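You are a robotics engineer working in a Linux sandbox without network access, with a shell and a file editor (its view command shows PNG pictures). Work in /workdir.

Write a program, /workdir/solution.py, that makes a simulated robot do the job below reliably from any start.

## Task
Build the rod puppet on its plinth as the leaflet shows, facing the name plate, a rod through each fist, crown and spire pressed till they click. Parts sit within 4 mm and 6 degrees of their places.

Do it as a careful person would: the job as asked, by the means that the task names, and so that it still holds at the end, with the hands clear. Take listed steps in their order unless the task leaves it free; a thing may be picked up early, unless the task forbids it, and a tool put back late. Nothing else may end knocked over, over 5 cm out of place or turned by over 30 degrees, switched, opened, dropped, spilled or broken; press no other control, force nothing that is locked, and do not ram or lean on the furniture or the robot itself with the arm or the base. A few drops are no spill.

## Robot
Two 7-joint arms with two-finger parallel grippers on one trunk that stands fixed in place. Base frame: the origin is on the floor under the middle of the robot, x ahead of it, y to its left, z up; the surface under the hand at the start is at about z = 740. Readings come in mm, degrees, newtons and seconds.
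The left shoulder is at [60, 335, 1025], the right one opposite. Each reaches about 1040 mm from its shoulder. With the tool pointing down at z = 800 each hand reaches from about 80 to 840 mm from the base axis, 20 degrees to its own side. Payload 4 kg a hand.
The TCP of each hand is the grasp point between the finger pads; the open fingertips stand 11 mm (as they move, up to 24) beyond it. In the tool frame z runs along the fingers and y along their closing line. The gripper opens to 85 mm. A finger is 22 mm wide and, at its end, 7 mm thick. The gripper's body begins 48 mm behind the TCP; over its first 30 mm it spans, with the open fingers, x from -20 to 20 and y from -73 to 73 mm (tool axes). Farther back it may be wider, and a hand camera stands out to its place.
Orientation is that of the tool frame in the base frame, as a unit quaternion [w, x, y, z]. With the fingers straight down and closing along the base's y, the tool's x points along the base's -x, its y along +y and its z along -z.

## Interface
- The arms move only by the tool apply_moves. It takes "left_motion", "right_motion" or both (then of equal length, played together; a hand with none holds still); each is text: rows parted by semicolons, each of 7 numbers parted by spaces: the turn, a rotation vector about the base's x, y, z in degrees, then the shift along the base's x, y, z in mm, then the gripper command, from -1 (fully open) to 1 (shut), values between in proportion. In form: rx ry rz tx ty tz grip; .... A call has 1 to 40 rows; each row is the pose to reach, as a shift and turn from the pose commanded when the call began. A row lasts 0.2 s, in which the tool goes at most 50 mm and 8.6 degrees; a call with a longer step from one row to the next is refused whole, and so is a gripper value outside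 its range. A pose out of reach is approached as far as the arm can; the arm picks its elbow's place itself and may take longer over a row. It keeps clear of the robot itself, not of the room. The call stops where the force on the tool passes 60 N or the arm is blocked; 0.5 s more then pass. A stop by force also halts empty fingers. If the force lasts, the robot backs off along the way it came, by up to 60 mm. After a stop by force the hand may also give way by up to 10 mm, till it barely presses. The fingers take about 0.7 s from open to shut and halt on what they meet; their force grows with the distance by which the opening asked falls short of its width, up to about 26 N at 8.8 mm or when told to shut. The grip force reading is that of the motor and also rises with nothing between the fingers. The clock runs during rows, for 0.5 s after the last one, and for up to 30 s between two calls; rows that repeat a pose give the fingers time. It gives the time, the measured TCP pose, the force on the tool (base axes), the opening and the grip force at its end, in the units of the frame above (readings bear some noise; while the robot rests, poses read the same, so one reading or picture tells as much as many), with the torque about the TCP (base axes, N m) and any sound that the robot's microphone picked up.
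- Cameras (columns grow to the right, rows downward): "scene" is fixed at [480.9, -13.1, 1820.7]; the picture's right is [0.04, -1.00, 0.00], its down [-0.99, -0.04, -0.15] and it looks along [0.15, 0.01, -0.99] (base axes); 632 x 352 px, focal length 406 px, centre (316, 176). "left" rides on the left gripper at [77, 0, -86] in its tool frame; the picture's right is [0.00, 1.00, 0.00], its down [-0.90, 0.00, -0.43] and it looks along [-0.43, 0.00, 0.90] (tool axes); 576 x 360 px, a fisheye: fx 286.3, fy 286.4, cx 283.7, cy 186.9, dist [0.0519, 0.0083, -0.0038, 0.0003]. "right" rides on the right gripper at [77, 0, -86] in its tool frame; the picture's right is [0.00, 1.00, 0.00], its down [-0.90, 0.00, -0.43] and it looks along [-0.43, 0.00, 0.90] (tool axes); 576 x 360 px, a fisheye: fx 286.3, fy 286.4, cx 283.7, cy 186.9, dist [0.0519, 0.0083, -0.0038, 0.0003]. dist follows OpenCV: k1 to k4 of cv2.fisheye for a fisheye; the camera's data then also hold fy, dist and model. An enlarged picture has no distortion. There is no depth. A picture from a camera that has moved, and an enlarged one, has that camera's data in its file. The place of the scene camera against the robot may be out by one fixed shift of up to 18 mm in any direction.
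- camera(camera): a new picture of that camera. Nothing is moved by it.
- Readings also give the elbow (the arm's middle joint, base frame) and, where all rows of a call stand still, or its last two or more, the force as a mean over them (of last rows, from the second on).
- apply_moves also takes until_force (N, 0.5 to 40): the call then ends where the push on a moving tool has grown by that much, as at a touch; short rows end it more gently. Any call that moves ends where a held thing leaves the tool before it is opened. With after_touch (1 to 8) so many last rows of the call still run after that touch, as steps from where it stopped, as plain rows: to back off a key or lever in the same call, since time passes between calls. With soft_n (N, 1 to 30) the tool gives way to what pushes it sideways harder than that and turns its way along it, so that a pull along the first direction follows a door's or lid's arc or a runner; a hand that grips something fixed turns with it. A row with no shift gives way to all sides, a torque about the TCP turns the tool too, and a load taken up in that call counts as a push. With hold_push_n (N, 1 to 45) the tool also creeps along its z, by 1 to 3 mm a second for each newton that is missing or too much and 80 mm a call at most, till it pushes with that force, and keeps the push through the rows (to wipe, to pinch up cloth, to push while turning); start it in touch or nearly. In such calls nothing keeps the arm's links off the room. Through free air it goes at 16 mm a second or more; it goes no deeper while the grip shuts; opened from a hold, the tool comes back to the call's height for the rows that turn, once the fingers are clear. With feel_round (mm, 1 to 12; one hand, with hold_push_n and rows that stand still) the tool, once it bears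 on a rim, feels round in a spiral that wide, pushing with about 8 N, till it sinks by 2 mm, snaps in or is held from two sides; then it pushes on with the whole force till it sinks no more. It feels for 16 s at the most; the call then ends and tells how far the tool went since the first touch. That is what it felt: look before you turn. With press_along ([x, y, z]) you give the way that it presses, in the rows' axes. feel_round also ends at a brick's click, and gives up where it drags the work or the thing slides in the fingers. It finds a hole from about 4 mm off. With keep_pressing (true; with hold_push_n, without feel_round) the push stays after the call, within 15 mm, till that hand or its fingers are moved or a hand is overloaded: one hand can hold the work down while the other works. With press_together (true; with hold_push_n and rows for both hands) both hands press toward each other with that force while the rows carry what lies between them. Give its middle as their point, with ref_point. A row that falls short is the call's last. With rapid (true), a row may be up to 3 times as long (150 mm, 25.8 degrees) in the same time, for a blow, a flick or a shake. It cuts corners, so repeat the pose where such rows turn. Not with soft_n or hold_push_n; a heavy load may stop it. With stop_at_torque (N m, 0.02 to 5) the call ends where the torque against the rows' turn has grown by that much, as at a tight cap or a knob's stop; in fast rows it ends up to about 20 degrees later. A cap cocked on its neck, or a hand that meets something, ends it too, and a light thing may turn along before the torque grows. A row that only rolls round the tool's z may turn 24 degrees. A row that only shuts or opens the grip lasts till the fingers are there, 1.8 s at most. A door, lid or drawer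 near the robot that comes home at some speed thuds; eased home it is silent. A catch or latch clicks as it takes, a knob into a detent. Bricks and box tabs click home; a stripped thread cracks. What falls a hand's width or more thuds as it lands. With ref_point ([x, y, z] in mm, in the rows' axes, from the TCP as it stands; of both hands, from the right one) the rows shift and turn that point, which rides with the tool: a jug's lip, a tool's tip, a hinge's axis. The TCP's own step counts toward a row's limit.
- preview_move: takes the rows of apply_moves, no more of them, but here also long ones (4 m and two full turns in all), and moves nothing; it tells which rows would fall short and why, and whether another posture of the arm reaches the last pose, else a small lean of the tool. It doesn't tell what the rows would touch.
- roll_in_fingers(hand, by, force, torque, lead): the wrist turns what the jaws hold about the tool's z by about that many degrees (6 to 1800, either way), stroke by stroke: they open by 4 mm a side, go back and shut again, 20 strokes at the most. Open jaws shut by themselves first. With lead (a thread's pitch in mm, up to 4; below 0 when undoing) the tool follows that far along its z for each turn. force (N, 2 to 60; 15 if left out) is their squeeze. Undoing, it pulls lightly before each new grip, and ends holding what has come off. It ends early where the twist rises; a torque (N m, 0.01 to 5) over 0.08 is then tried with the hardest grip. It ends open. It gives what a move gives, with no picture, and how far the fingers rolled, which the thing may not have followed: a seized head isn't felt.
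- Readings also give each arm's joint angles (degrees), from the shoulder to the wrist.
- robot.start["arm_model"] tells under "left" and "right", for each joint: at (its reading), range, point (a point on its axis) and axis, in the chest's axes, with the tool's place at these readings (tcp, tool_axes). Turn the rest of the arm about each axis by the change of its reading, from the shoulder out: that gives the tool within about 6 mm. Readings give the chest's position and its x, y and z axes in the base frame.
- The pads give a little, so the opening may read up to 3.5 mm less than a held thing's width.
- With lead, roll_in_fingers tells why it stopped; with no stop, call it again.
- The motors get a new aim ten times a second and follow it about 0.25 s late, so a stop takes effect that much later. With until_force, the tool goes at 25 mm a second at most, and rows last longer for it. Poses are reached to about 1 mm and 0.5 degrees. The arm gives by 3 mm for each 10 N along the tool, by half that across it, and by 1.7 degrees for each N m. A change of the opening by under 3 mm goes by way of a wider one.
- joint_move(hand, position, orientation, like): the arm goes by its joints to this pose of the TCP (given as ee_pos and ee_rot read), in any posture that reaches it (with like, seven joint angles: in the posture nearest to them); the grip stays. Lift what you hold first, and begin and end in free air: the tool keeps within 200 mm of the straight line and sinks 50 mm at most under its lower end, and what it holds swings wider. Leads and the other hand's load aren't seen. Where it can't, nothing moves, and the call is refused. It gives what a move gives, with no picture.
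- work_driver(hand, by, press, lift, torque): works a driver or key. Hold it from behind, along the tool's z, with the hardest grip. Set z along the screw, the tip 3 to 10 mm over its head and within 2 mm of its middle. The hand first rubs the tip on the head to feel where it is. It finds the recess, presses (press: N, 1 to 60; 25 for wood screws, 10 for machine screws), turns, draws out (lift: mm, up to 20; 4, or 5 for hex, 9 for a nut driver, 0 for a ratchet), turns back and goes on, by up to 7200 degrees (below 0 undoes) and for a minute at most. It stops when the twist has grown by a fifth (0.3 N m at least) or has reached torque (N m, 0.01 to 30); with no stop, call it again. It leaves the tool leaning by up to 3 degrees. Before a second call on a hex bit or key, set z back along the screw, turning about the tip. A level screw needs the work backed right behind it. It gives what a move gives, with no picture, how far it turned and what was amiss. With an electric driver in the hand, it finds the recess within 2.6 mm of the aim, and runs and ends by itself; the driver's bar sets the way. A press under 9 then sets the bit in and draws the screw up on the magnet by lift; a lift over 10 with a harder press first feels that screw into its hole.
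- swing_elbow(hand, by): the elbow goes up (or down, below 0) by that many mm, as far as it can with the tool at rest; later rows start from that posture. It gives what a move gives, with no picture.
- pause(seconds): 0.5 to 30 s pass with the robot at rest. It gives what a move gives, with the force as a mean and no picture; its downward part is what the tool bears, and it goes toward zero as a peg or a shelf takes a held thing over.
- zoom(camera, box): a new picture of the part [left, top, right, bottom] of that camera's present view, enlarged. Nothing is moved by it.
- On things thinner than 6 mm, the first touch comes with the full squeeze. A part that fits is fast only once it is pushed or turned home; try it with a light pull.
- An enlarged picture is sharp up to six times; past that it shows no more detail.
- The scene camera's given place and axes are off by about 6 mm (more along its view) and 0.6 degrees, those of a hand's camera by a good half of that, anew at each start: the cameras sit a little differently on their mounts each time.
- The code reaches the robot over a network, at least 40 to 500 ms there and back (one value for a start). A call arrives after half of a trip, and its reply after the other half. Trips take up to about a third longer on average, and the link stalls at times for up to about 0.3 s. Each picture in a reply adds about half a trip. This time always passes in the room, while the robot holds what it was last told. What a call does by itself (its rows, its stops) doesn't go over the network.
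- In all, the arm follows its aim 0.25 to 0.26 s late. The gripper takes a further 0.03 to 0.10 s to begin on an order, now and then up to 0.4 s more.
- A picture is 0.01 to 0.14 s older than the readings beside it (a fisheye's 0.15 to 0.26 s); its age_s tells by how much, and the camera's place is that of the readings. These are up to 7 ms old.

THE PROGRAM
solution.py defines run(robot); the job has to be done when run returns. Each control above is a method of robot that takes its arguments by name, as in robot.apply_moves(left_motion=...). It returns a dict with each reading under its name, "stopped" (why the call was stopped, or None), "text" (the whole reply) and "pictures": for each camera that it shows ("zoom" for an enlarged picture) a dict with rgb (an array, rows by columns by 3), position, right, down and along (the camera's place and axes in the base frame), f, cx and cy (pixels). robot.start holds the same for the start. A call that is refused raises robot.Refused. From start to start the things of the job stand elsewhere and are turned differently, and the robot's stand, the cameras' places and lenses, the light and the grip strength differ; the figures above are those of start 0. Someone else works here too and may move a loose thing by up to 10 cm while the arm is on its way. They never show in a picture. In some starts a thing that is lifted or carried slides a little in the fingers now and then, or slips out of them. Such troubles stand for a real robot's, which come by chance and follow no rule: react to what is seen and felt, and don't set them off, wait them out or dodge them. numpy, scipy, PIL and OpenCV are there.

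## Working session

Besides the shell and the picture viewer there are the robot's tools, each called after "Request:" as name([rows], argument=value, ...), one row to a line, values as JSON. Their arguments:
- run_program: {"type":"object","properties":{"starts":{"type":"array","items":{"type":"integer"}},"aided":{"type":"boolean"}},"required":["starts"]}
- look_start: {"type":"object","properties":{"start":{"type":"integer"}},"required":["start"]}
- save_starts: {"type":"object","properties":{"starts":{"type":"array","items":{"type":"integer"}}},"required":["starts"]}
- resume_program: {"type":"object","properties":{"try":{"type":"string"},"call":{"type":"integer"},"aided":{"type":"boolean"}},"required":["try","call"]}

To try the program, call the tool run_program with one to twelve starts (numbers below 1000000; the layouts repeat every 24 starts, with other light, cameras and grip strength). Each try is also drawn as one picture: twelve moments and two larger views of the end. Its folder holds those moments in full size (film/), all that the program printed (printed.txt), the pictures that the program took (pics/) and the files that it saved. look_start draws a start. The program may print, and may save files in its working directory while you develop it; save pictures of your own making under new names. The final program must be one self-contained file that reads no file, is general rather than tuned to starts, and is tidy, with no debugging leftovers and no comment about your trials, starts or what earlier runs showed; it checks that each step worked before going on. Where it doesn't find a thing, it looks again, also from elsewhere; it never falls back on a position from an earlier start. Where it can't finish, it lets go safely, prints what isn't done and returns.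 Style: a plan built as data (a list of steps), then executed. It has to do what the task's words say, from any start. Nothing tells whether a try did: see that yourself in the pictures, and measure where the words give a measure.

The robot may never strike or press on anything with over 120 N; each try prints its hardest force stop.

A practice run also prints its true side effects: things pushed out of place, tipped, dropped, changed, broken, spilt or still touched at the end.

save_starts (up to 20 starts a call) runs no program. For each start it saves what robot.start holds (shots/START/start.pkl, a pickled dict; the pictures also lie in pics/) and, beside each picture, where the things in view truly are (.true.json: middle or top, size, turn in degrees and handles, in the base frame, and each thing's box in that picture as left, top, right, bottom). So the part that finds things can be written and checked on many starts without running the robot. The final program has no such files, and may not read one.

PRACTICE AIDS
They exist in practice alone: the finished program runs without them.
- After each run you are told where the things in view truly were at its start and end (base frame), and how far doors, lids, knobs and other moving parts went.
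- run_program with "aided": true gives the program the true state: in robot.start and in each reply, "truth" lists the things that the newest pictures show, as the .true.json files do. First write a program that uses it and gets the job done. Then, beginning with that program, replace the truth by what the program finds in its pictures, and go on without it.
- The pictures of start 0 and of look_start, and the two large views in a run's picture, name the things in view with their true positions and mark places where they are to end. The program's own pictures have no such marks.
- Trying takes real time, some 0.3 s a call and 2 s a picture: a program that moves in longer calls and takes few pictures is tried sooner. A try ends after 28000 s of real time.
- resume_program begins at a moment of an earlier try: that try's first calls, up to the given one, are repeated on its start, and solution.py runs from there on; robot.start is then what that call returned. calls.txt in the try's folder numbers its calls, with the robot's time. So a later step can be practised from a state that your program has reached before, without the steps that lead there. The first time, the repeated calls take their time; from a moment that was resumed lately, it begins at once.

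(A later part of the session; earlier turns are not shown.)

```bash
cd /workdir; cat src/90_plan.py; sed -n 1,330p src/95_work.py
```

```text
# -------------------------------------------------------------------------------------------- plan

@dataclass
class Step:
    """One part and its seat in the puppet's frame.  'through' names what it has to enter on its way
    down, each with the height above the seat at which they meet."""
    name: str
    shape: Shape
    position: tuple
    through: dict
    yaw: float = 0.0
    tenon: bool = False
    clicks: bool = False

    @property
    def seat(self):
        return pose(self.position, rot(Z * self.yaw))

    @property
    def rise(self):
        return max(self.through.values())

    @property
    def mate(self):
        """The name of what the part rests in."""
        return list(self.through)[-1]

    @property
    def touch(self):
        """The force that counts as a touch on the way in."""
        return 2.5 if self.tenon else 4.0

    @property
    def tip(self):
        """The point of the part that goes in first."""
        return -Z * self.rise * self.tenon

    def covers(self, other):
        """Whether this part, once fitted, bars the other's way to its seat."""
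        stacked = self.mate == other.mate == "centre rod" and self.position[2] > other.position[2]
        return stacked or other.name in self.through


PLAN = [
    Step("centre rod", CENTRE_ROD, (0, 0, -25), {"plinth": 25}),
    Step("skirt", SKIRT, (0, 0, 0), {"centre rod": 199}),
    Step("belt", BELT, (0, 0, 95), {"centre rod": 104}),
    Step("torso", TORSO, (0, 0, 109), {"centre rod": 90}),
    Step("wing", WING, (0, 30, 148.8), {"torso": 14}, tenon=True),
    Step("collar", COLLAR, (0, 0, 169), {"centre rod": 30}),
    Step("left upper arm", UPPER_ARM, (28, 0, 162.2), {"torso": 14}, tenon=True),
    Step("right upper arm", UPPER_ARM, (-28, 0, 162.2), {"torso": 14}, yaw=180, tenon=True),
    Step("left forearm", FOREARM, (72, 0, 132.2), {"left upper arm": 14}, tenon=True),
    Step("right forearm", FOREARM, (-72, 0, 132.2), {"right upper arm": 14}, tenon=True),
    Step("left hand rod", HAND_ROD, (72, -50, -22), {"left forearm": 165.7, "plinth": 22}),
    Step("right hand rod", HAND_ROD, (-72, -50, -22), {"right forearm": 165.7, "plinth": 22}),
    Step("head", HEAD, (0, 0, 180), {"centre rod": 19}),
    Step("crown", CROWN, (0, 0, 236), {"head": 10}, clicks=True),
    Step("spire", SPIRE, (0, 0, 266), {"crown": 9}, clicks=True),
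]
STEPS = {step.name: step for step in PLAN}
SEATS = {"plinth": np.eye(4), **{step.name: step.seat for step in PLAN}}

# -------------------------------------------------------------------------------------------- work

HOVER, CLOSE, NEAR, ENTRY = 38.0, 12.0, 5.0, 6.0
MOST_HANDOVERS, ATTEMPTS = 3, 7
TOUCH, CLICK_FORCES = 4.0, (12, 20, 30)
WELL = (2.2, 3.5)
SIGHTLINES = heading(np.arange(-120, 121, 20)[:, None], [-15, -30, -45, -60]).reshape(-1, 3)
GLANCES = (0, -27, 27)
MEETING_SPOTS = [(540, 0, 1060), (520, 110, 1000), (520, -110, 1000), (560, 0, 1150)]
TRAY_MOVES = np.array(list(itertools.product((0, -25, -50, -75, -100, -125, 25), (0, -30, 30, -60, 60), (0, -14, 14, -28, 28))))
TAPS = [(0, 0, 0), (0, 0, 0), (1.4, 0, 0), (-1.4, 0, 0), (0, 1.4, 0), (0, -1.4, 0)]


def in_hand(hand, scale=1.0):
    """How far a load may sit otherwise in the fingers than it is thought to."""
    arm = hand.load.centre - hand.tool[:3, 3]
    return scale * spread([2.5, 1.2, 2.5], np.array([4, 5, 4]) * min(1, 60 / (norm(arm) + 1)), hand.tool[:3, :3], arm)


def leverage(tools):
    """What it costs that these grasps lie off a tenon's axis, where a push on it tilts it."""
    return norm(place(tools, 14 * Z)[:, :2], axis=-1) / 10


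def offset(shape, T, seat):
    """How far a part at this pose is from a seat, in mm and degrees."""
    turn = angle(T[:3, 2], seat[:3, 2]) if shape.round else gap(T, seat)[1]
    return norm(place(T, shape.centre) - place(seat, shape.centre)), turn


@dataclass
class Offer:
    """The grasps by which a hand can take a part; for each its ways there, their costs and the cost of going on."""
    hand: Hand
    part: Body
    tools: np.ndarray
    widths: np.ndarray
    ways: np.ndarray
    costs: np.ndarray
    onward: np.ndarray

    @property
    def totals(self):
        return self.costs + self.onward[:, None]


class Builder:
    """Carries out the steps of the plan."""

    def __init__(self, robot):
        self.setbacks = Trouble, robot.Refused, ValueError
        self.scene = Scene(robot, [Body(step.name, step.shape) for step in PLAN])
        self.hands, self.plinth = self.scene.hands, self.scene.plinth
        self.bodies = {body.name: body for body in self.scene.things}
        self.rng = np.random.default_rng(0)
        self.troubles, self.doubts, self.tray_homes, self.clicked = {Lost}, 0, {}, set()

    def seat(self, step):
        return self.plinth.pose @ step.seat

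    def others(self, *bodies):
        return [b for b in self.scene.known if b not in bodies]

    def varied(self, costs):
        """The costs, shaken the more the oftener the present step has gone wrong."""
        return costs + min(self.doubts, 3) * self.rng.random(np.shape(costs))

    # Choosing hands and grasps

    def placings(self, step, hand, tools, widths):
        """The ways to fit a part by these grasps, and their costs."""
        ways, costs = place_ways(hand, step.shape, self.seat(step), step.rise + HOVER, tools, widths,
                                 self.others(self.bodies[step.name]))
        return ways, costs + step.tenon * leverage(tools)[:, None]

    def placings_as_held(self, step, hand):
        return [v[0] for v in self.placings(step, hand, inv(hand.hold)[None], [hand.width])]

    def takings(self, step, hand, handovers):
        """The best grasps by which a hand could fit a part, or pass it on for so many more handovers:
        tool poses, openings and costs."""
        tools, widths, costs = grasps(step.shape)
        if not handovers:
            costs = costs + self.placings(step, hand, tools, widths)[1].min(1)
        turns = spins(step.shape)[::3]
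        rows = shortlist(tools, costs, 60 // min(len(turns), 4), 2.2 if handovers else 1)
        tools, widths, costs = tools[rows], widths[rows], costs[rows]
        if handovers:
            costs = costs + passing_costs(tools, widths, *self.takings(step, hand.other, handovers - 1))
        rows = np.repeat(np.flatnonzero(np.isfinite(costs)), len(turns))
        return np.tile(turns, (len(rows) // len(turns), 1, 1)) @ tools[rows], widths[rows], costs[rows]

    def lift(self, step, part):
        """How far a part has to be raised to come free."""
        return max(LIFT, step.rise + HOVER) if norm((part.pose - self.seat(step))[:2, 3]) < 10 else LIFT

    def pickings(self, step):
        """The offer of a hand and a part with which a step goes best."""
        parts, offers = [p for p in self.scene.loose if p.shape is step.shape], []
        if not parts:
            raise Lost(f"the {step.name} wasn't found")
        for part, hand in itertools.product(parts, self.hands):
            tools, widths, own = grasps_for(part)
            ways, costs = pick_ways(hand, part, self.lift(step, part), tools, widths, self.scene.known)
            costs += self.varied(own)[:, None]
            if len(rows := shortlist(tools, costs.min(1), 500, 0.4)):
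                onward = self.placings(step, hand, tools[rows], widths[rows])[1].min(1)
                offers.append(Offer(hand, part, tools[rows], widths[rows], ways[rows], costs[rows], onward))
        for handovers, hand in itertools.product(range(MOST_HANDOVERS), self.hands):
            best = min([offer.totals.min() for offer in offers], default=0)
            least = (handovers + 1) * (HANDOVER_COST + 3) + 4 * handovers
            hopeful = [offer for offer in offers if offer.hand is hand and offer.costs.min() + least < best]
            takings = hopeful and self.takings(step, hand.other, handovers)
            for offer in hopeful:
                rows = shortlist(offer.tools, offer.costs.min(1), 30)
                passing = passing_costs(offer.tools[rows], offer.widths[rows], *takings)
                offer.onward[rows] = np.minimum(offer.onward[rows], passing)
        if not any(np.isfinite(offer.totals).any() for offer in offers):
            raise NoWay(f"no hand can pick up the {step.name}")
        return min(offers, key=lambda offer: offer.totals.min())

    # The second hand as an eye

    @staticmethod
    def best_way(hand, ways, costs):
        """The number of the way that a hand would take, and its spheres along it."""
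        for best, _, spheres in hand.choices(ways, costs, MARGIN):
            return best, spheres
        raise NoWay(f"the {hand.side} hand finds no clear way")

    def watch(self, hand, sights, spheres, rival=None):
        """Puts a hand clear of the other's spheres along its way, where its camera has a good view of
        some bodies, each given with a point that matters.  It looks across the view of a rival eye,
        or else across its own present one."""
        focus = np.mean([point for _, point in sights], 0)
        busy = swept(spheres, 45)
        solids = self.others(hand.other.load, *(body for body, _ in sights))
        now, patches = hand.camera.pose, []
        for body, point in sights:
            points, normals = place(body.pose, body.shape.surface[0][:1500]), body.shape.surface[1][:1500]
            near = np.argsort(norm(points - point, axis=1))[:300:5]
            patches.append((points[near], normals[near] @ body.pose[:3, :3].T))

        def blindness(eye):
            sameness = abs(unit(focus - eye) @ unit(focus - (now[:3, 3] if rival is None else rival)))
            if rival is None and sameness > 0.85:
                return np.inf
            cost = (7 if rival is None else 3) * sameness
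            for points, normals in patches:
                facing = np.sum(normals * unit(eye - points), 1) > 0.2
                cost += 6 * np.mean(np.r_[hidden((points + 3 * normals)[facing], eye, solids, spheres[0]), 1])
            crossing = max((focus - eye)[1] * hand.chain.outward, 0)
            return cost + abs(angle(eye - focus, Z) - 60) / 25 + max(norm(focus - eye), 300) / 250 + crossing / 150

        poses = hand.viewpoints(focus, SIGHTLINES, [250, 330, 430], GLANCES).reshape(-1, 12 * len(GLANCES), 4, 4)
        poses = poses[hand.reaches(poses.reshape(-1, 1, 4, 4)).reshape(len(poses), -1).any(1)]
        costs = self.varied([blindness(eye) for eye in (poses[:, 0] @ hand.camera.mount)[:, :3, 3]])
        poses, costs = poses.reshape(-1, 4, 4), np.add.outer(costs, np.tile(np.abs(GLANCES) / 50, 12)).ravel()
        if (angle(focus - now[:3, 3], now[:3, :3] @ rot(X * 14) @ Z) < 25 and apart(hand.spheres(), busy) > 0
                and not self.doubts):
            poses, costs = np.concatenate([poses, hand.tool[None]]), np.r_[costs, blindness(now[:3, 3]) - 1.5]
        hand.open()
        try:
            self.scene.go(hand, poses[:, None], costs, 15, busy)
        except NoWay:
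            self.scene.park(hand, busy)

    # Taking hold

    def grip(self, hand, part, grasp, width):
        """From a little way back, closes the fingers on a part."""
        way, missed = backed(part.pose @ grasp, [40, 20, 8, 0]), Trouble if part is hand.other.load else Lost
        if finger_room(way[None], width + FINGER_PLAY, self.others(part))[0] < 0:
            raise Trouble(f"the fingers have no room at the {part.name}")
        hand.slide(way[0], width + FINGER_PLAY, step=12, settle=3)
        hand.slide(way[2], step=4, settle=0, until_force=5)
        for _ in range(4):
            if hand.slide(shifted(way[3], -hand.lag), step=2, until_force=5)["stopped"] or gap(hand.tool, way[3])[0] < 1.2:
                break
        if gap(hand.tool, way[3])[0] > 3:
            hand.slide(way[0], step=8)
            raise missed(f"the fingers met something on their way to the {part.name}")
        hand.slide(opening=0)
        if not max(width - 5, EMPTY) < hand.width < width + 1.6:
            hand.slide(opening=max(width, hand.width) + FINGER_PLAY, settle=3)
            hand.slide(way[0], step=8)
            raise missed(f"the fingers didn't close on the {part.name}")
        hand.load, hand.hold, hand.clicked = part, inv(hand.tool) @ part.pose, False

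    def approach(self, hand, thing, ways, widths, costs):
        """Goes the cheapest of the ways to a thing and looks at it from close by.  Gives the grasp and its width."""
        ways, widths, costs = ways.reshape(-1, 3, 4, 4), np.repeat(widths, costs.size // len(widths)), costs.ravel()
        hand.open()
        best, spheres = self.best_way(hand, ways, costs)
        site = ways[best, 1, :3, 3]
        self.watch(hand.other, [(thing, site)], spheres, (ways[best, 0] @ hand.camera.mount)[:3, 3])
        near = [b for b in self.scene.loose if norm((b.centre - site)[:2]) < 230]
        if near and not self.doubts:
            for body in self.scene.missed(self.scene.pictures(extent(*near)), near):
                raise Lost(f"the {body.name} isn't where it was")
        best = self.scene.go(hand, ways, costs)
        grasp, views = inv(thing.pose) @ ways[best, 1], self.scene.pictures(extent(thing, margin=12))
        if (self.scene.locate({thing: spread([2.5, 2.5, 1.5], [2, 2, 3])}, views)[thing].match < SEEN_WELL
                or self.scene.missed(views, [thing])):
            thing.pose = None
            raise Lost(f"the {thing.name} isn't where it was")
        return grasp, widths[best]

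    def pick(self, step):
        """Picks up a part for the step, and tells which hand has it."""
        try:
            offer = self.pickings(step)
        except NoWay:
            self.make_room(step)
            offer = self.pickings(step)
        hand, part = offer.hand, self.bodies[step.name]
        part.pose, offer.part.pose = offer.part.pose, part.pose
        lift = self.lift(step, part)
        self.grip(hand, part, *self.approach(hand, part, offer.ways, offer.widths, offer.totals))
        hand.slide(shifted(hand.aim, lift * Z), step=6)
        return hand

    # Sliding a tray

    def make_room(self, step):
        """Slides a tray as little as will let a hand get at a part that stands on it or lies by it."""
        offers = []
        for part, tray in itertools.product(self.scene.loose, self.scene.trays):
            if part.shape is not step.shape or tray.pose is None or tray.distance(part.centre) > 70:
                continue
            tools, widths, own = grasps_for(part)
            room = finger_room(backed(part.pose @ tools, [0]), widths, [])
            rows = shortlist(tools, np.where((room > 1) | step.shape.round, own, np.inf), 90)
            tools, widths = tools[rows], widths[rows]
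            onward = {hand: own[rows] + np.minimum(self.placings(step, hand, tools, widths)[1].min(1), 2 * HANDOVER_COST)
                      for hand in self.hands}
            cargo = [tray, *self.scene.riders(tray)]
            for x, y, turn in TRAY_MOVES[1:]:
                move, cost = shifted(turned(np.eye(4), Z * turn, tray.centre), [x, y, 0]), math.hypot(x, y) / 25 + abs(turn) / 14
                if cost + 4 < min((offer[0] for offer in offers), default=np.inf) and self.slides_freely(cargo, move):
                    after = {b: Body(b.name, b.shape, move @ b.pose) if b in cargo else b for b in self.scene.known}
                    cost += self.varied(min(np.min(pick_ways(hand, after[part], LIFT, tools, widths, list(after.values()))[1]
                                                   .min(1) + onward[hand]) for hand in self.hands))
                    offers += [(cost, tray, move @ tray.pose)] * bool(np.isfinite(cost))
        for _, tray, target in sorted(offers, key=lambda offer: offer[0])[:6]:
            with contextlib.suppress(NoWay):
                self.tray_homes.setdefault(tray, tray.pose)
                return self.slide_tray(tray, target)
        raise Lost(f"no hand can get at the {step.name}")

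    def slides_freely(self, cargo, move):
        """Whether a tray and what it carries stay on the table and come no nearer than 8 mm to anything."""
        points, tray = np.vstack([place(body.pose, body.shape.cloud[::2]) for body in cargo]), cargo[0].pose
        way = place(between(tray, move @ tray, [0, 0.25, 0.5, 0.75, 1]) @ inv(tray), points)
        free = clearance(way, self.others(*cargo), 8.0, False)
        return free[1:].min() >= free[0] and Evidence([], [], self.scene.table).overhang(way[-1]).max() < 0

    def slide_tray(self, tray, target):
        """Slides a tray by one of its posts to this pose."""
        cargo, (tools, widths, own) = [tray, *self.scene.riders(tray)], grasps(tray.shape)
        there, back = (np.stack([backed(T, [BACK_OFF])[:, 0], T, U], 1) for T, U in itertools.permutations([tray.pose @ tools, target @ tools]))
        costs = {hand: self.varied(own) + way_costs(hand, there, [0], [0, 8, 20, 40, BACK_OFF], widths, self.others(tray))
                 + way_costs(hand, back, [0], [0, 8, 20, 40, BACK_OFF], widths, self.others(*cargo)) for hand in self.hands}
        hand = min(costs, key=lambda h: costs[h].min())
        seats = {body: inv(tray.pose) @ body.pose for body in cargo[1:]}
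        self.grip(hand, tray, *self.approach(hand, tray, there, widths, costs[hand]))
        hand.carry(shifted(target, Z * (tray.pose[2, 3] - target[2, 3] + 0.5)), step=3, until_force=15)
        hand.let_go()
        for body, seat in seats.items():
            body.pose = tray.pose @ seat
        evidence = Evidence(self.scene.pictures(extent(*cargo, margin=25)), self.others(*cargo), self.scene.table)
        found = evidence.polish(tray, evidence.weigh(tray, [tray.pose], standing(tray.shape), 1.5), standing(tray.shape), 1.5)
        if found.quality < FOUND:
            raise Lost(f"the {tray.name} can't be made out")
        for body, seat in {**seats, tray: np.eye(4)}.items():
            body.pose = on_table(found.pose) @ seat

    def put_trays_back(self):
        for tray, home in self.tray_homes.items():
            if tray.pose is not None and np.any(np.greater(gap(tray.pose, home), (28, 16))):
                if self.slides_freely([tray, *self.scene.riders(tray)], home @ inv(tray.pose)):
                    self.slide_tray(tray, home)

    # Changing grasps

    def relay(self, step, hand):
        """Passes the load from hand to hand till it is held in a grasp that serves; tells which hand has it."""
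        for _ in range(MOST_HANDOVERS + 1):
            ways, costs = self.placings_as_held(step, hand)
            direct = next((costs[best] for best, _, _ in hand.choices(ways, costs, MARGIN)), np.inf)
            if direct < 16 + 3 * self.doubts:
                break
            for handovers in range(MOST_HANDOVERS):
                tools, widths, costs = self.takings(step, hand.other, handovers)
                costs = self.varied(costs + sharing_costs(inv(hand.hold), hand.width, tools, widths, 3))
                rows = np.argsort(costs)[:min(10, np.sum(costs + HANDOVER_COST < direct))]
                if len(rows) or np.isfinite(direct):
                    break
            else:
                raise Stuck(f"neither hand can fit the {step.name} as it is held")
            if not len(rows):
                break
            hand = self.hand_over(hand, tools[rows], widths[rows], costs[rows])
        return hand

    def hand_over(self, giver, tools, widths, costs):
        """Passes the load to the other hand, which takes it by one of these grasps."""
        taker, part = giver.other, giver.load
        pointings = heading(-giver.chain.outward * np.array([[20], [45], [70], [95]]), [10, -15, -40, -65]).reshape(-1, 1, 3)
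        turns = axes_from(pointings, np.cross(pointings, Z)) @ rot(Z * np.arange(0, 360, 30.0)[:, None])
        gives = backed(pose(np.reshape(MEETING_SPOTS, (-1, 1, 3)), turns.reshape(-1, 3, 3)).reshape(-1, 4, 4), [0, BACK_OFF])
        effort = giver.efforts(gives)[0].min(1)
        gives = gives[np.argsort(effort)[:300]]
        takes = backed(gives[:, :1] @ giver.hold @ tools, [BACK_OFF, 0])
        totals = np.array([taker.efforts(ways)[0].min(1) for ways in takes]) + costs + self.varied(np.zeros((len(takes), 1)))
        totals[clearance(moved(takes[:, :, 0], gripper(85)), self.others(part)) < 15] = np.inf
        busy = swept(self.best_way(giver, gives, totals.min(1))[1], 35)
        taker.open()
        self.scene.park(taker, busy)
        meeting = giver.go(gives, totals.min(1), 25)
        best = taker.go(takes[meeting, :, :1], totals[meeting], 3)
        views = self.scene.pictures(extent(part, margin=22))
        self.scene.seek_load(giver, views)
        if self.scene.locate({part: in_hand(giver)}, views)[part].match < FOUND:
            raise Trouble(f"the {part.name} can't be made out in the fingers")
        if np.isinf(sharing_costs(inv(giver.hold), giver.width, tools[[best]], widths[[best]], 1)[0]):
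            raise Trouble(f"the {part.name} has slid in the fingers")
        self.grip(taker, part, tools[best], widths[best])
        giver.let_go()
```

```bash
cd /workdir; sed -n 330,700p src/95_work.py
```

```text
        giver.let_go()
        return taker

    def set_down(self, hand):
        """Lays the load on a free spot of the table."""
        part, shape = hand.load, hand.load.shape
        spots = SPOTS[::5, ::5].reshape(-1, 3) + Z * (TABLE_Z + 10)
        spots = spots[Evidence([], [], self.scene.table).overhang(spots) < -shape.radius - 40]
        spots = spots[clearance(spots[:, None], self.others(part), 200.0, False) > shape.radius + 25]
        if not len(spots):
            raise NoWay(f"there is no room to lay the {part.name} down")
        turns = rot(Z * self.rng.uniform(0, 360, (1500, 1))) @ np.tile(rests(shape), (5, 1, 1))
        places = spots[self.rng.integers(len(spots), size=len(turns))] - turns @ shape.centre
        drops = self.rng.choice([0, 0, 10, 25], len(turns))
        places[:, 2] = TABLE_Z + drops - (turns[:, 2] @ shape.cloud.T).min(1)
        at = pose(places, turns) @ inv(hand.hold)
        ways = np.stack([shifted(at, 45 * Z), at, backed(at, [BACK_OFF])[:, 0]], 1)
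        costs = way_costs(hand, ways, [0, 20], [0, 20, BACK_OFF], np.full(len(ways), hand.width), self.others(part))
        self.scene.park(hand.other, hand.spheres())
        best = hand.go(ways, costs + drops / 2)
        hand.slide(shifted(ways[best, 1], 12 * Z), step=4, until_force=TOUCH)
        hand.slide(shifted(hand.aim, -20 * Z), step=1, until_force=TOUCH)
        hand.let_go()

    # Fitting a part

    def rest(self, step):
        """The step's seat on what carries it, as that stands now."""
        carrier = self.bodies[step.mate] if step.tenon else self.plinth
        return carrier.pose @ inv(SEATS[carrier.name]) @ step.seat

    def anchor(self, body, scale=1.0):
        """Takes a built part to rest on its seat, and tells how far its play may have taken it from there."""
        if body is self.plinth:
            return spread([1.5, 1.5, 0.5], [0.1, 0.1, 0.5]) * scale
        step = STEPS[body.name]
        aside, above = norm(step.position[:2]), step.position[2]
        body.pose = pose(self.rest(step)[:3, 3], body.pose[:3, :3])
        if body.shape is CENTRE_ROD:
            body.riders = [b for b in self.scene.built if b.shape in (TORSO, COLLAR) and b.pose is not None]
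        for rider in body.riders:
            T = body.pose @ inv(step.seat) @ SEATS[rider.name]
            rider.pose = pose(T[:3, 3], rot(swing(rider.pose[:3, 2], T[:3, 2])) @ rider.pose[:3, :3])
        return spread([0.6 + above / 150 + aside / 60] * 2 + [0.5 + aside / 80], scale * np.array([1.5, 1.5, 4]),
                      arm=body.centre - body.pose[:3, 3])

    def entry(self, step, mate):
        """The pose at which the part's tip just meets its mate as that stands now."""
        met = mate.pose @ inv(SEATS[mate.name]) @ shifted(step.seat, step.through[mate.name] * Z)
        spun = self.bodies[step.name].pose if step.shape.round else self.seat(step)
        return met if step.tenon else pose(met[:3, 3], rot(swing(spun[:3, 2], Z)) @ spun[:3, :3])

    def goal(self, step, mate):
        """The pose at which the part sits in its mate, with the mate drawn straight as far as it is loose."""
        T, seat = self.entry(step, mate) @ pose(-step.through[mate.name] * Z), self.seat(step)
        if step.tenon:
            return turned(T, Z * rotvec(seat[:3, :3] @ T[:3, :3].T)[2], mate.pose[:3, 3])
        return T if step.clicks else shifted(T, (seat - T)[:3, 3] * [1, 1, 0])

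    def sight(self, step, hand, mate, scale, earlier=()):
        """Measures the load against its mate.  Gives the views and the doubt that is left, in mm."""
        part, gate = hand.load, place(self.entry(step, mate), step.tip)
        views = [*earlier, *self.scene.pictures(extent(part, mate, self.plinth),
                                                np.vstack([box_round(p, 32, 70) for p in (gate, place(part.pose, step.tip))]))]
        if scale >= 1:
            self.scene.seek_load(hand, views)
        fits = self.scene.locate({part: in_hand(hand, scale), **{b: self.anchor(b, scale) for b in (mate, self.plinth)}}, views)
        for body in (part, mate):
            if fits[body].match < SEEN_WELL and fits[body].length > 30:
                raise (Trouble if body is part else Lost)(f"the {body.name} can't be made out")
        errors = fits[part].errors_at(place(part.pose, step.tip)) - fits[mate].errors_at(gate)
        return views, norm(errors[:2], 2)

    def line_up(self, step, hand, mate, twice):
        """Brings the load's tip close over the place where it enters the mate."""
        for scale, height in ((1, CLOSE), (0.6, NEAR), (0.4, NEAR), (0.4, NEAR)):
            views, doubt = self.sight(step, hand, mate, scale)
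            wanted = self.entry(step, mate) @ pose(height * Z)
            miss, turn = place(wanted, step.tip) - place(hand.load.pose, step.tip), gap(wanted, hand.load.pose)[1]
            if norm(miss[:2]) < 2 + doubt and abs(miss[2]) < 15 and turn < 2.5:
                break
            if turn > 6 and np.isinf(self.placings_as_held(step, hand)[1].min()):
                raise Trouble(f"the {step.name} has turned in the fingers")
            hand.carry(wanted, step=3, until_force=step.touch)
            views = ()
        for again in (twice, False):
            if again or doubt > (0.27 if step.tenon else 0.45):
                sights = [(body, place(self.entry(step, mate), step.tip)) for body in (hand.load, mate)]
                with contextlib.suppress(NoWay):
                    self.watch(hand.other, sights, hand.spheres(loaded=False)[None])
                views, doubt = self.sight(step, hand, mate, 0.7, views)
                doubt *= 0.7
        hand.carry(self.entry(step, mate) @ pose(NEAR * Z), step=2, until_force=step.touch)

    def lower(self, hand, target, step, idle, slack, force):
        """Lowers the load to a pose, giving way to what pushes it aside.  Tells whether it came within
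        the slack of it, and by how much it gave way."""
        give = np.zeros(3)
        for _ in range(6):
            stopped = hand.carry(shifted(target, give), step=step, until_force=force)["stopped"]
            if not stopped or hand.load.pose[2, 3] - target[2, 3] < slack:
                return True, give
            hand.rest()
            side = (hand.force - idle) * [1, 1, 0]
            if norm(side) < 2.2 or norm(give) > 4:
                break
            give = give + unit(side) * np.clip(0.2 * norm(side), 0.6, 1.5)
            hand.slide(shifted(hand.aim, 0.5 * Z + unit(side) * 0.6), step=1)
            step = min(step, 2)
        return False, give

    def enter(self, step, hand, mate):
        """Gets the load's tip into the mate; gives the force on the free hand and how far it was led aside."""
        for attempt, tap in enumerate(np.array(TAPS)):
            self.line_up(step, hand, mate, attempt == 1)
            entry = shifted(self.entry(step, mate), tap)
            hand.carry(entry @ pose(2 * Z), step=1, until_force=step.touch)
            hand.rest()
            idle, depth = hand.force, 4 if step.clicks else ENTRY
            done, give = self.lower(hand, entry @ pose(-depth * Z), 0.55, idle, 1.3, step.touch)
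            if done and step.tenon:
                self.sight(step, hand, mate, 1)
                entry = self.entry(step, mate)
                sunk = place(hand.load.pose, step.tip) - place(entry, step.tip)
                done, give = sunk[2] < -3 and norm(sunk[:2]) < 2, sunk * [1, 1, 0] - tap
            if done:
                return idle, tap + give
            hand.carry(entry @ pose(NEAR * Z), step=2)
        raise Trouble(f"the {step.name} doesn't go into the {mate.name}")

    def press(self, step, hand, goal):
        """Presses the load home till it clicks."""
        for force in CLICK_FORCES:
            if not hand.clicked:
                hand.carry(shifted(goal, -(3 + 0.8 * force) * Z), step=0.9, until_force=force)
                hand.slide(pose(hand.tool[:3, 3] + 2 * Z, hand.aim[:3, :3]), step=2)
        if hand.clicked:
            self.clicked.add(step.name)

    def settle(self, step, hand, goal, idle):
        """Takes the load the last of its way; where it sticks, looks, sets it straight and pushes harder."""
        if step.clicks:
            return self.press(step, hand, goal)
        for force in (step.touch, 5, 8):
            beyond = 2 if step.tenon else 4
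            self.lower(hand, shifted(goal, -beyond * Z), 0.7, idle, beyond + 1.5, force)
            if (hand.load.pose - goal)[2, 3] > 1.5:
                self.sight(step, hand, self.bodies[step.mate], 1)
                goal = self.goal(step, self.bodies[step.mate])
            if (rise := (hand.load.pose - goal)[2, 3]) <= 1.5:
                return
            hand.carry(shifted(goal, rise * Z), step=1, until_force=force)
        if rise > 12:
            raise Trouble(f"the {step.name} sticks above its seat")

    def insert(self, step, hand):
        """Lowers the load from over its seat, through all its mates, until it rests."""
        heights = [rise + CLOSE for rise in step.through.values()][1:] + [0]
        for name, height in zip(step.through, heights):
            mate = self.bodies[name]
            idle, give = self.enter(step, hand, mate)
            goal = shifted(self.goal(step, mate), give * (name == "plinth" or step.tenon or step.clicks))
            if (hand.load.pose - goal)[2, 3] > height + 12:
                goal = shifted(goal, self.lower(hand, shifted(goal, (height or 7) * Z), 4, idle, 5, step.touch)[1])
        self.settle(step, hand, goal, idle)

    def fit_part(self, step, hand):
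        """Carries the load to the puppet, fits it and lets go."""
        part = hand.load
        ways, costs = self.placings_as_held(step, hand)
        best, spheres = self.best_way(hand, ways, costs := self.varied(costs))
        there = Body(part.name, part.shape, ways[best, 0] @ hand.hold)
        sights = [(there, place(there.pose, step.tip))]
        sights += [(self.bodies[name], place(self.seat(step), step.tip + rise * Z)) for name, rise in step.through.items()]
        self.watch(hand.other, sights, spheres[:, :len(hand.spheres(loaded=False))], (ways[best, 0] @ hand.camera.mount)[:3, 3])
        top = ways[self.scene.go(hand, ways, costs), 0, 2, 3]
        try:
            self.insert(step, hand)
        except Trouble:
            up = shifted(hand.aim, Z * max(top - hand.aim[2, 3], 0))
            if not hand.load or hand.slide(up, step=5, until_force=10)["stopped"]:
                hand.let_go(20)
            raise
        hand.let_go()

    # Checking

    def placed(self, step):
        """Whether a part for the step stands in its mate; if so, it becomes the step's part."""
        part = self.bodies[step.name]
        for found in self.scene.loose:
            if found.shape is step.shape and np.all(np.less(offset(step.shape, found.pose, self.seat(step)), (12, 25))):
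                part.pose, found.pose = found.pose, part.pose
                return True
        return False

    def sits(self, step, height=4.0, turn=6.0):
        """Whether a part that stands in its mate is far enough down and turned rightly."""
        T = self.bodies[step.name].pose
        return (T is not None and self.bodies[step.mate].pose is not None and (T - self.rest(step))[2, 3] < height
                and (step.shape.round or abs(rotvec(T[:3, :3] @ self.seat(step)[:3, :3].T)[2]) < turn))

    def home(self, step, *limits):
        return self.sits(step, *limits) and (step.name in self.clicked or not step.clicks)

    def check(self, step):
        """Looks whether the part that was let go stands in its mate."""
        part, mate = self.bodies[step.name], self.bodies[next(iter(step.through))]
        views = self.scene.pictures(extent(part, mate, self.plinth), extent(part, margin=20))
        spreads = {part: spread([1.5, 1.5, 2], 2.5), **{body: self.anchor(body) for body in (mate, self.plinth)}}
        if (self.scene.locate(spreads, views)[part].match < SEEN_WELL
                or np.any(np.greater(offset(step.shape, part.pose, self.seat(step)), (12, 25)))):
            part.pose = None
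            raise Lost(f"the {step.name} doesn't stand in its place")

    def adjust(self, step):
        """Takes hold of a part where it stands, turns it straight and pushes it home."""
        part, (tools, widths, own) = self.bodies[step.name], grasps(step.shape)
        offers = {hand: pick_ways(hand, part, 0, tools, widths, self.scene.known) for hand in self.hands}
        own = self.varied(own + step.tenon * leverage(tools))[:, None]
        hand = min(offers, key=lambda h: np.min(offers[h][1] + own))
        ways, costs = offers[hand]
        grasp, width = self.approach(hand, part, ways, widths, costs + own)
        if self.home(step, *WELL):
            return
        self.grip(hand, part, grasp, width)
        try:
            hand.rest()
            idle, T = hand.force, part.pose
            turn = 0 if step.shape.round else rotvec(self.seat(step)[:3, :3] @ T[:3, :3].T)[2]
            hand.carry(T := turned(T, Z * turn, T[:3, 3]), step=1, until_force=6)
            self.settle(step, hand, shifted(T, Z * min((self.rest(step) - T)[2, 3], 0)), idle)
        finally:
            hand.let_go()
        self.check(step)

    def inspect(self):
        """Measures the whole puppet from all the sides that the hands can get to, and forgets the
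        parts that aren't there.  The centre rod is hidden by then."""
        views, built = [], self.scene.built
        for azimuth, elevation in ((-55, -25), (-5, -35)):
            for hand in self.hands:
                views += self.scene.visit(hand, place(self.plinth.pose, 150 * Z), azimuth, elevation, extent(*built),
                                          extent(self.plinth, *built), distance=330)
        spreads = {body: spread([1.5, 1.5, 0.7], [1.5, 1.5, 3]) for body in built if body.shape is not CENTRE_ROD}
        fits = self.scene.locate({self.plinth: self.anchor(self.plinth), **spreads}, views)
        for body in spreads:
            if fits[body].match < FOUND and fits[body].length > 300:
                body.pose = None

    # Going through the plan

    def attempt(self, step):
        if not self.placed(step) or self.doubts == 3 and not self.sits(step):
            built = [body.name for body in (self.plinth, *self.scene.built) if body.pose is not None]
            if not set(step.through) <= set(built) or any(STEPS[name].covers(step) for name in built[1:]):
                raise NoWay(f"the seat of the {step.name} isn't ready for it")
            hand = next((h for h in self.hands if h.load), None) or self.pick(step)
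            if hand.load.name != step.name:
                raise Stuck(f"the {hand.load.name} has to wait")
            self.fit_part(step, self.relay(step, hand))
            self.check(step)
        for _ in range(2):
            if not self.home(step, *WELL):
                with contextlib.suppress(NoWay):
                    self.adjust(step)
        if not self.sits(step) or not self.home(step) and self.doubts < 2:
            raise Trouble(f"the {step.name} isn't home")

    def recover(self, due):
        """Gets ready for a new attempt after the troubles that there have been."""
        if NoWay in self.troubles:
            self.scene.park_both()
        for hand in self.hands:
            if hand.load and (Stuck in self.troubles or self.doubts == 4):
                self.set_down(hand)
                self.troubles.add(Lost)
            hand.open()
        if Lost in self.troubles:
            self.scene.survey([(step.shape, step.seat) for step in due])
        self.troubles.clear()

    def carry_out(self, goal):
        """Does a step, and again any earlier one whose part comes off meanwhile.  After a trouble it
        looks again and tries another way."""
        steps, failures = PLAN[:PLAN.index(goal) + 1], Counter()
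        while due := [step for step in steps if self.bodies[step.name] not in self.scene.built]:
            step, self.doubts = due[0], failures[due[0].name]
            if self.doubts == ATTEMPTS:
                raise Trouble(f"the {step.name} couldn't be fitted")
            try:
                if self.troubles:
                    self.recover(due)
                else:
                    self.attempt(step)
                    self.scene.built.append(self.bodies[step.name])
            except self.setbacks as trouble:
                print(f"{step.name}: {trouble}")
                self.troubles.add(type(trouble))
                failures[step.name] += 1
        self.doubts = 0
        try:
            self.put_trays_back()
        except self.setbacks as trouble:
            self.troubles.add(type(trouble))

    def finish(self):
        """Looks the puppet over, and does those steps again whose parts have moved since."""
        self.inspect()
        self.scene.built = [body for body in self.scene.built if self.sits(STEPS[body.name], 3, 4.5)]
        self.carry_out(PLAN[-1])

    def undone(self):
        return [step.name for step in PLAN if self.bodies[step.name] not in self.scene.built or not self.home(step)]

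    def stand_clear(self):
        """Lays down what is still held, puts the trays back and takes both hands away."""
        for hand in self.hands * 3:
            with contextlib.suppress(*self.setbacks):
                if hand.load:
                    self.set_down(hand)
        with contextlib.suppress(*self.setbacks):
            self.put_trays_back()
        for hand in self.hands * 2:
            with contextlib.suppress(*self.setbacks):
                self.scene.park(hand)


def run(robot):
    builder = Builder(robot)
    try:
        for step in PLAN:
            builder.carry_out(step)
        builder.finish()
    except builder.setbacks as trouble:
        print(f"Stopped, as {trouble}.")
    finally:
        builder.stand_clear()
    undone = builder.undone()
    print("Not done: " + ", ".join(undone) if undone else "The puppet is built.")
```

```bash
cd /workdir; cat dev/bench.sh; cat dev/bench.py; cat dev/bsum.py; (dev/bench.sh st1 026_start97 026_start100 026_start101 026_start111 026_start113 026_start115 > /tmp/bench_st1.out 2>&1 &) 
```

```text
#!/bin/bash
# usage: bench.sh TAG run...
tag=$1; shift; cd /workdir; printf '%s\n' "$@" | xargs -P2 -I{} python3 dev/bench.py $tag {}
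# refits recorded looks with a load, keeping the hold from look to look.  usage: bench.py TAG RUN...
from t38 import *
import lib
def rel(d,x):
    near=[t for t in d['truth'] if globals().get(NAMES.get(t['name'],'')) is x.shape];t=min(near,key=lambda t:norm(x.centre-t['centre']))
    return x.centre-t['centre'],abs(angle(x.pose[:3,2],Z)-t['tilt']),0 if x.shape.round or t['tilt']>20 else abs(wrap(np.degrees(np.arctan2(x.pose[1,0],x.pose[0,0]))-t['yaw']))
def wrap(a): return (a+180)%360-180
def run_bench(run,only=None,seek=True):
    L=open(f'runs/{run}/log.txt').read();rows=[];hold=None;last=0
    for n in range(1,len(glob.glob(f'runs/{run}/looks/*'))+1):
        if only and n not in only: continue
        d=pickle.load(open(f'runs/{run}/looks/{n:03}.pkl','rb'))
        if 'loads' not in d or not any(x in d['spreads'] for x in d['loads'].values()): continue
        b,V,d=look_scene(run,n);sc=b.scene;h=next(h for h in b.hands if h.load and h.load.name in d['spreads']);part=h.load
        at=L.index(f'look {n}:');seg=L[last:at];last=at
        if hold is not None and '> grip' not in seg: h.hold=hold;part.pose=h.tool@hold
        else: h.measured=None
        names=list(d['spreads']);sp={b.bodies[k]:r for k,r in d['spreads'].items()};mate=b.bodies[names[1]] if len(names)>1 else None
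        if mate and mate.shape is CENTRE_ROD and run[:3]>='026':
            mate.riders=[x for x in sc.built if x.shape in(TORSO,COLLAR)]
        scale=norm(sp[part][3:],2)/norm(in_hand(h)[3:],2);t=time.time();T=part.pose
        if scale>.9 and seek: sc.seek_load(h,V)
        slid=part.pose is not T
        if len(names)>1: sp[part]=in_hand(h,min(scale,1))
        f=sc.locate(sp,V);hold=h.hold
        def err(poses):
            keep=[x.pose for x in sp]
            for x in sp: x.pose=poses(x)
            e,ti,ya=rel(d,part);e=e-(rel(d,mate)[0] if mate else 0)
            for x,T in zip(sp,keep): x.pose=T
            return e,max(ti,ya)
        new,old=err(lambda x:x.pose),err(lambda x:d['after'][x.name])
        om=[float(re.search(rf'look {n}: {x.name} m=(\S+)',L).group(1)) if re.search(rf'look {n}: {x.name} m=',L) else 1 for x in(part,mate or part)]
        rows.append(dict(run=run,n=n,name=part.name,mate=mate and mate.name,new=new,old=old,m=[f[part].match,f[mate or part].match],om=om,slid=slid,t=time.time()-t))
        if only: print(n,part.name,np.round(rows[-1]['m'],2),om,new,old,'SLID'*slid,f'{time.time()-t:.1f}s')
    return rows
if __name__=='__main__':
    if len(sys.argv)>3: run_bench(sys.argv[2],[int(a) for a in sys.argv[3].split(',')] if ',' in sys.argv[3] else range(*[int(a) for a in sys.argv[3].split('-')]))
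    else:
        os.makedirs(f'/tmp/bench/{sys.argv[1]}',exist_ok=True);pickle.dump(run_bench(sys.argv[2]),open(f'/tmp/bench/{sys.argv[1]}/{sys.argv[2]}.pkl','wb'))
import sys,glob,pickle,numpy as np
from numpy.linalg import norm
np.set_printoptions(suppress=True,precision=1)
for tag in sys.argv[1].split(','):
    R=[r for f in sorted(glob.glob(f'/tmp/bench/{tag}/*.pkl')) for r in pickle.load(open(f,'rb'))];S=[r for r in R if r['mate']]
    for k,m in (('old','om'),('new','m')):
        e=np.array([norm(r[k][0][:2]) for r in S]);z=np.array([abs(r[k][0][2]) for r in S]);a=np.array([r[k][1] for r in R]);M=np.array([r[m] for r in R])
        print(tag,k,len(S),f'xy med {np.median(e):.2f} >2: {(e>2).sum()} >3: {(e>3).sum()} | z med {np.median(z):.2f} >2: {(z>2).sum()} | ang>3: {(a>3).sum()} >6: {(a>6).sum()} | match {M.mean(0).round(3).tolist()} <.55: {(M<.55).sum(0)} <.65: {(M<.65).sum(0)}', f"slid {sum(r['slid'] for r in R)} t {np.mean([r['t'] for r in R]):.1f}"*(k=='new'))
if len(sys.argv)>2:
    for r in R:
        if r['mate'] and (norm(r['new'][0][:2])>2.4 or abs(r['new'][0][2])>2.4) or r['new'][1]>4 or min(r['m'])<.58: print(r['run'][4:],r['n'],r['name'],'|',r['mate'],np.round(r['m'],2).tolist(),r['new'][0],round(r['new'][1]),'old',r['om'],r['old'][0],round(r['old'][1]),'SLID'*r['slid'])
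```

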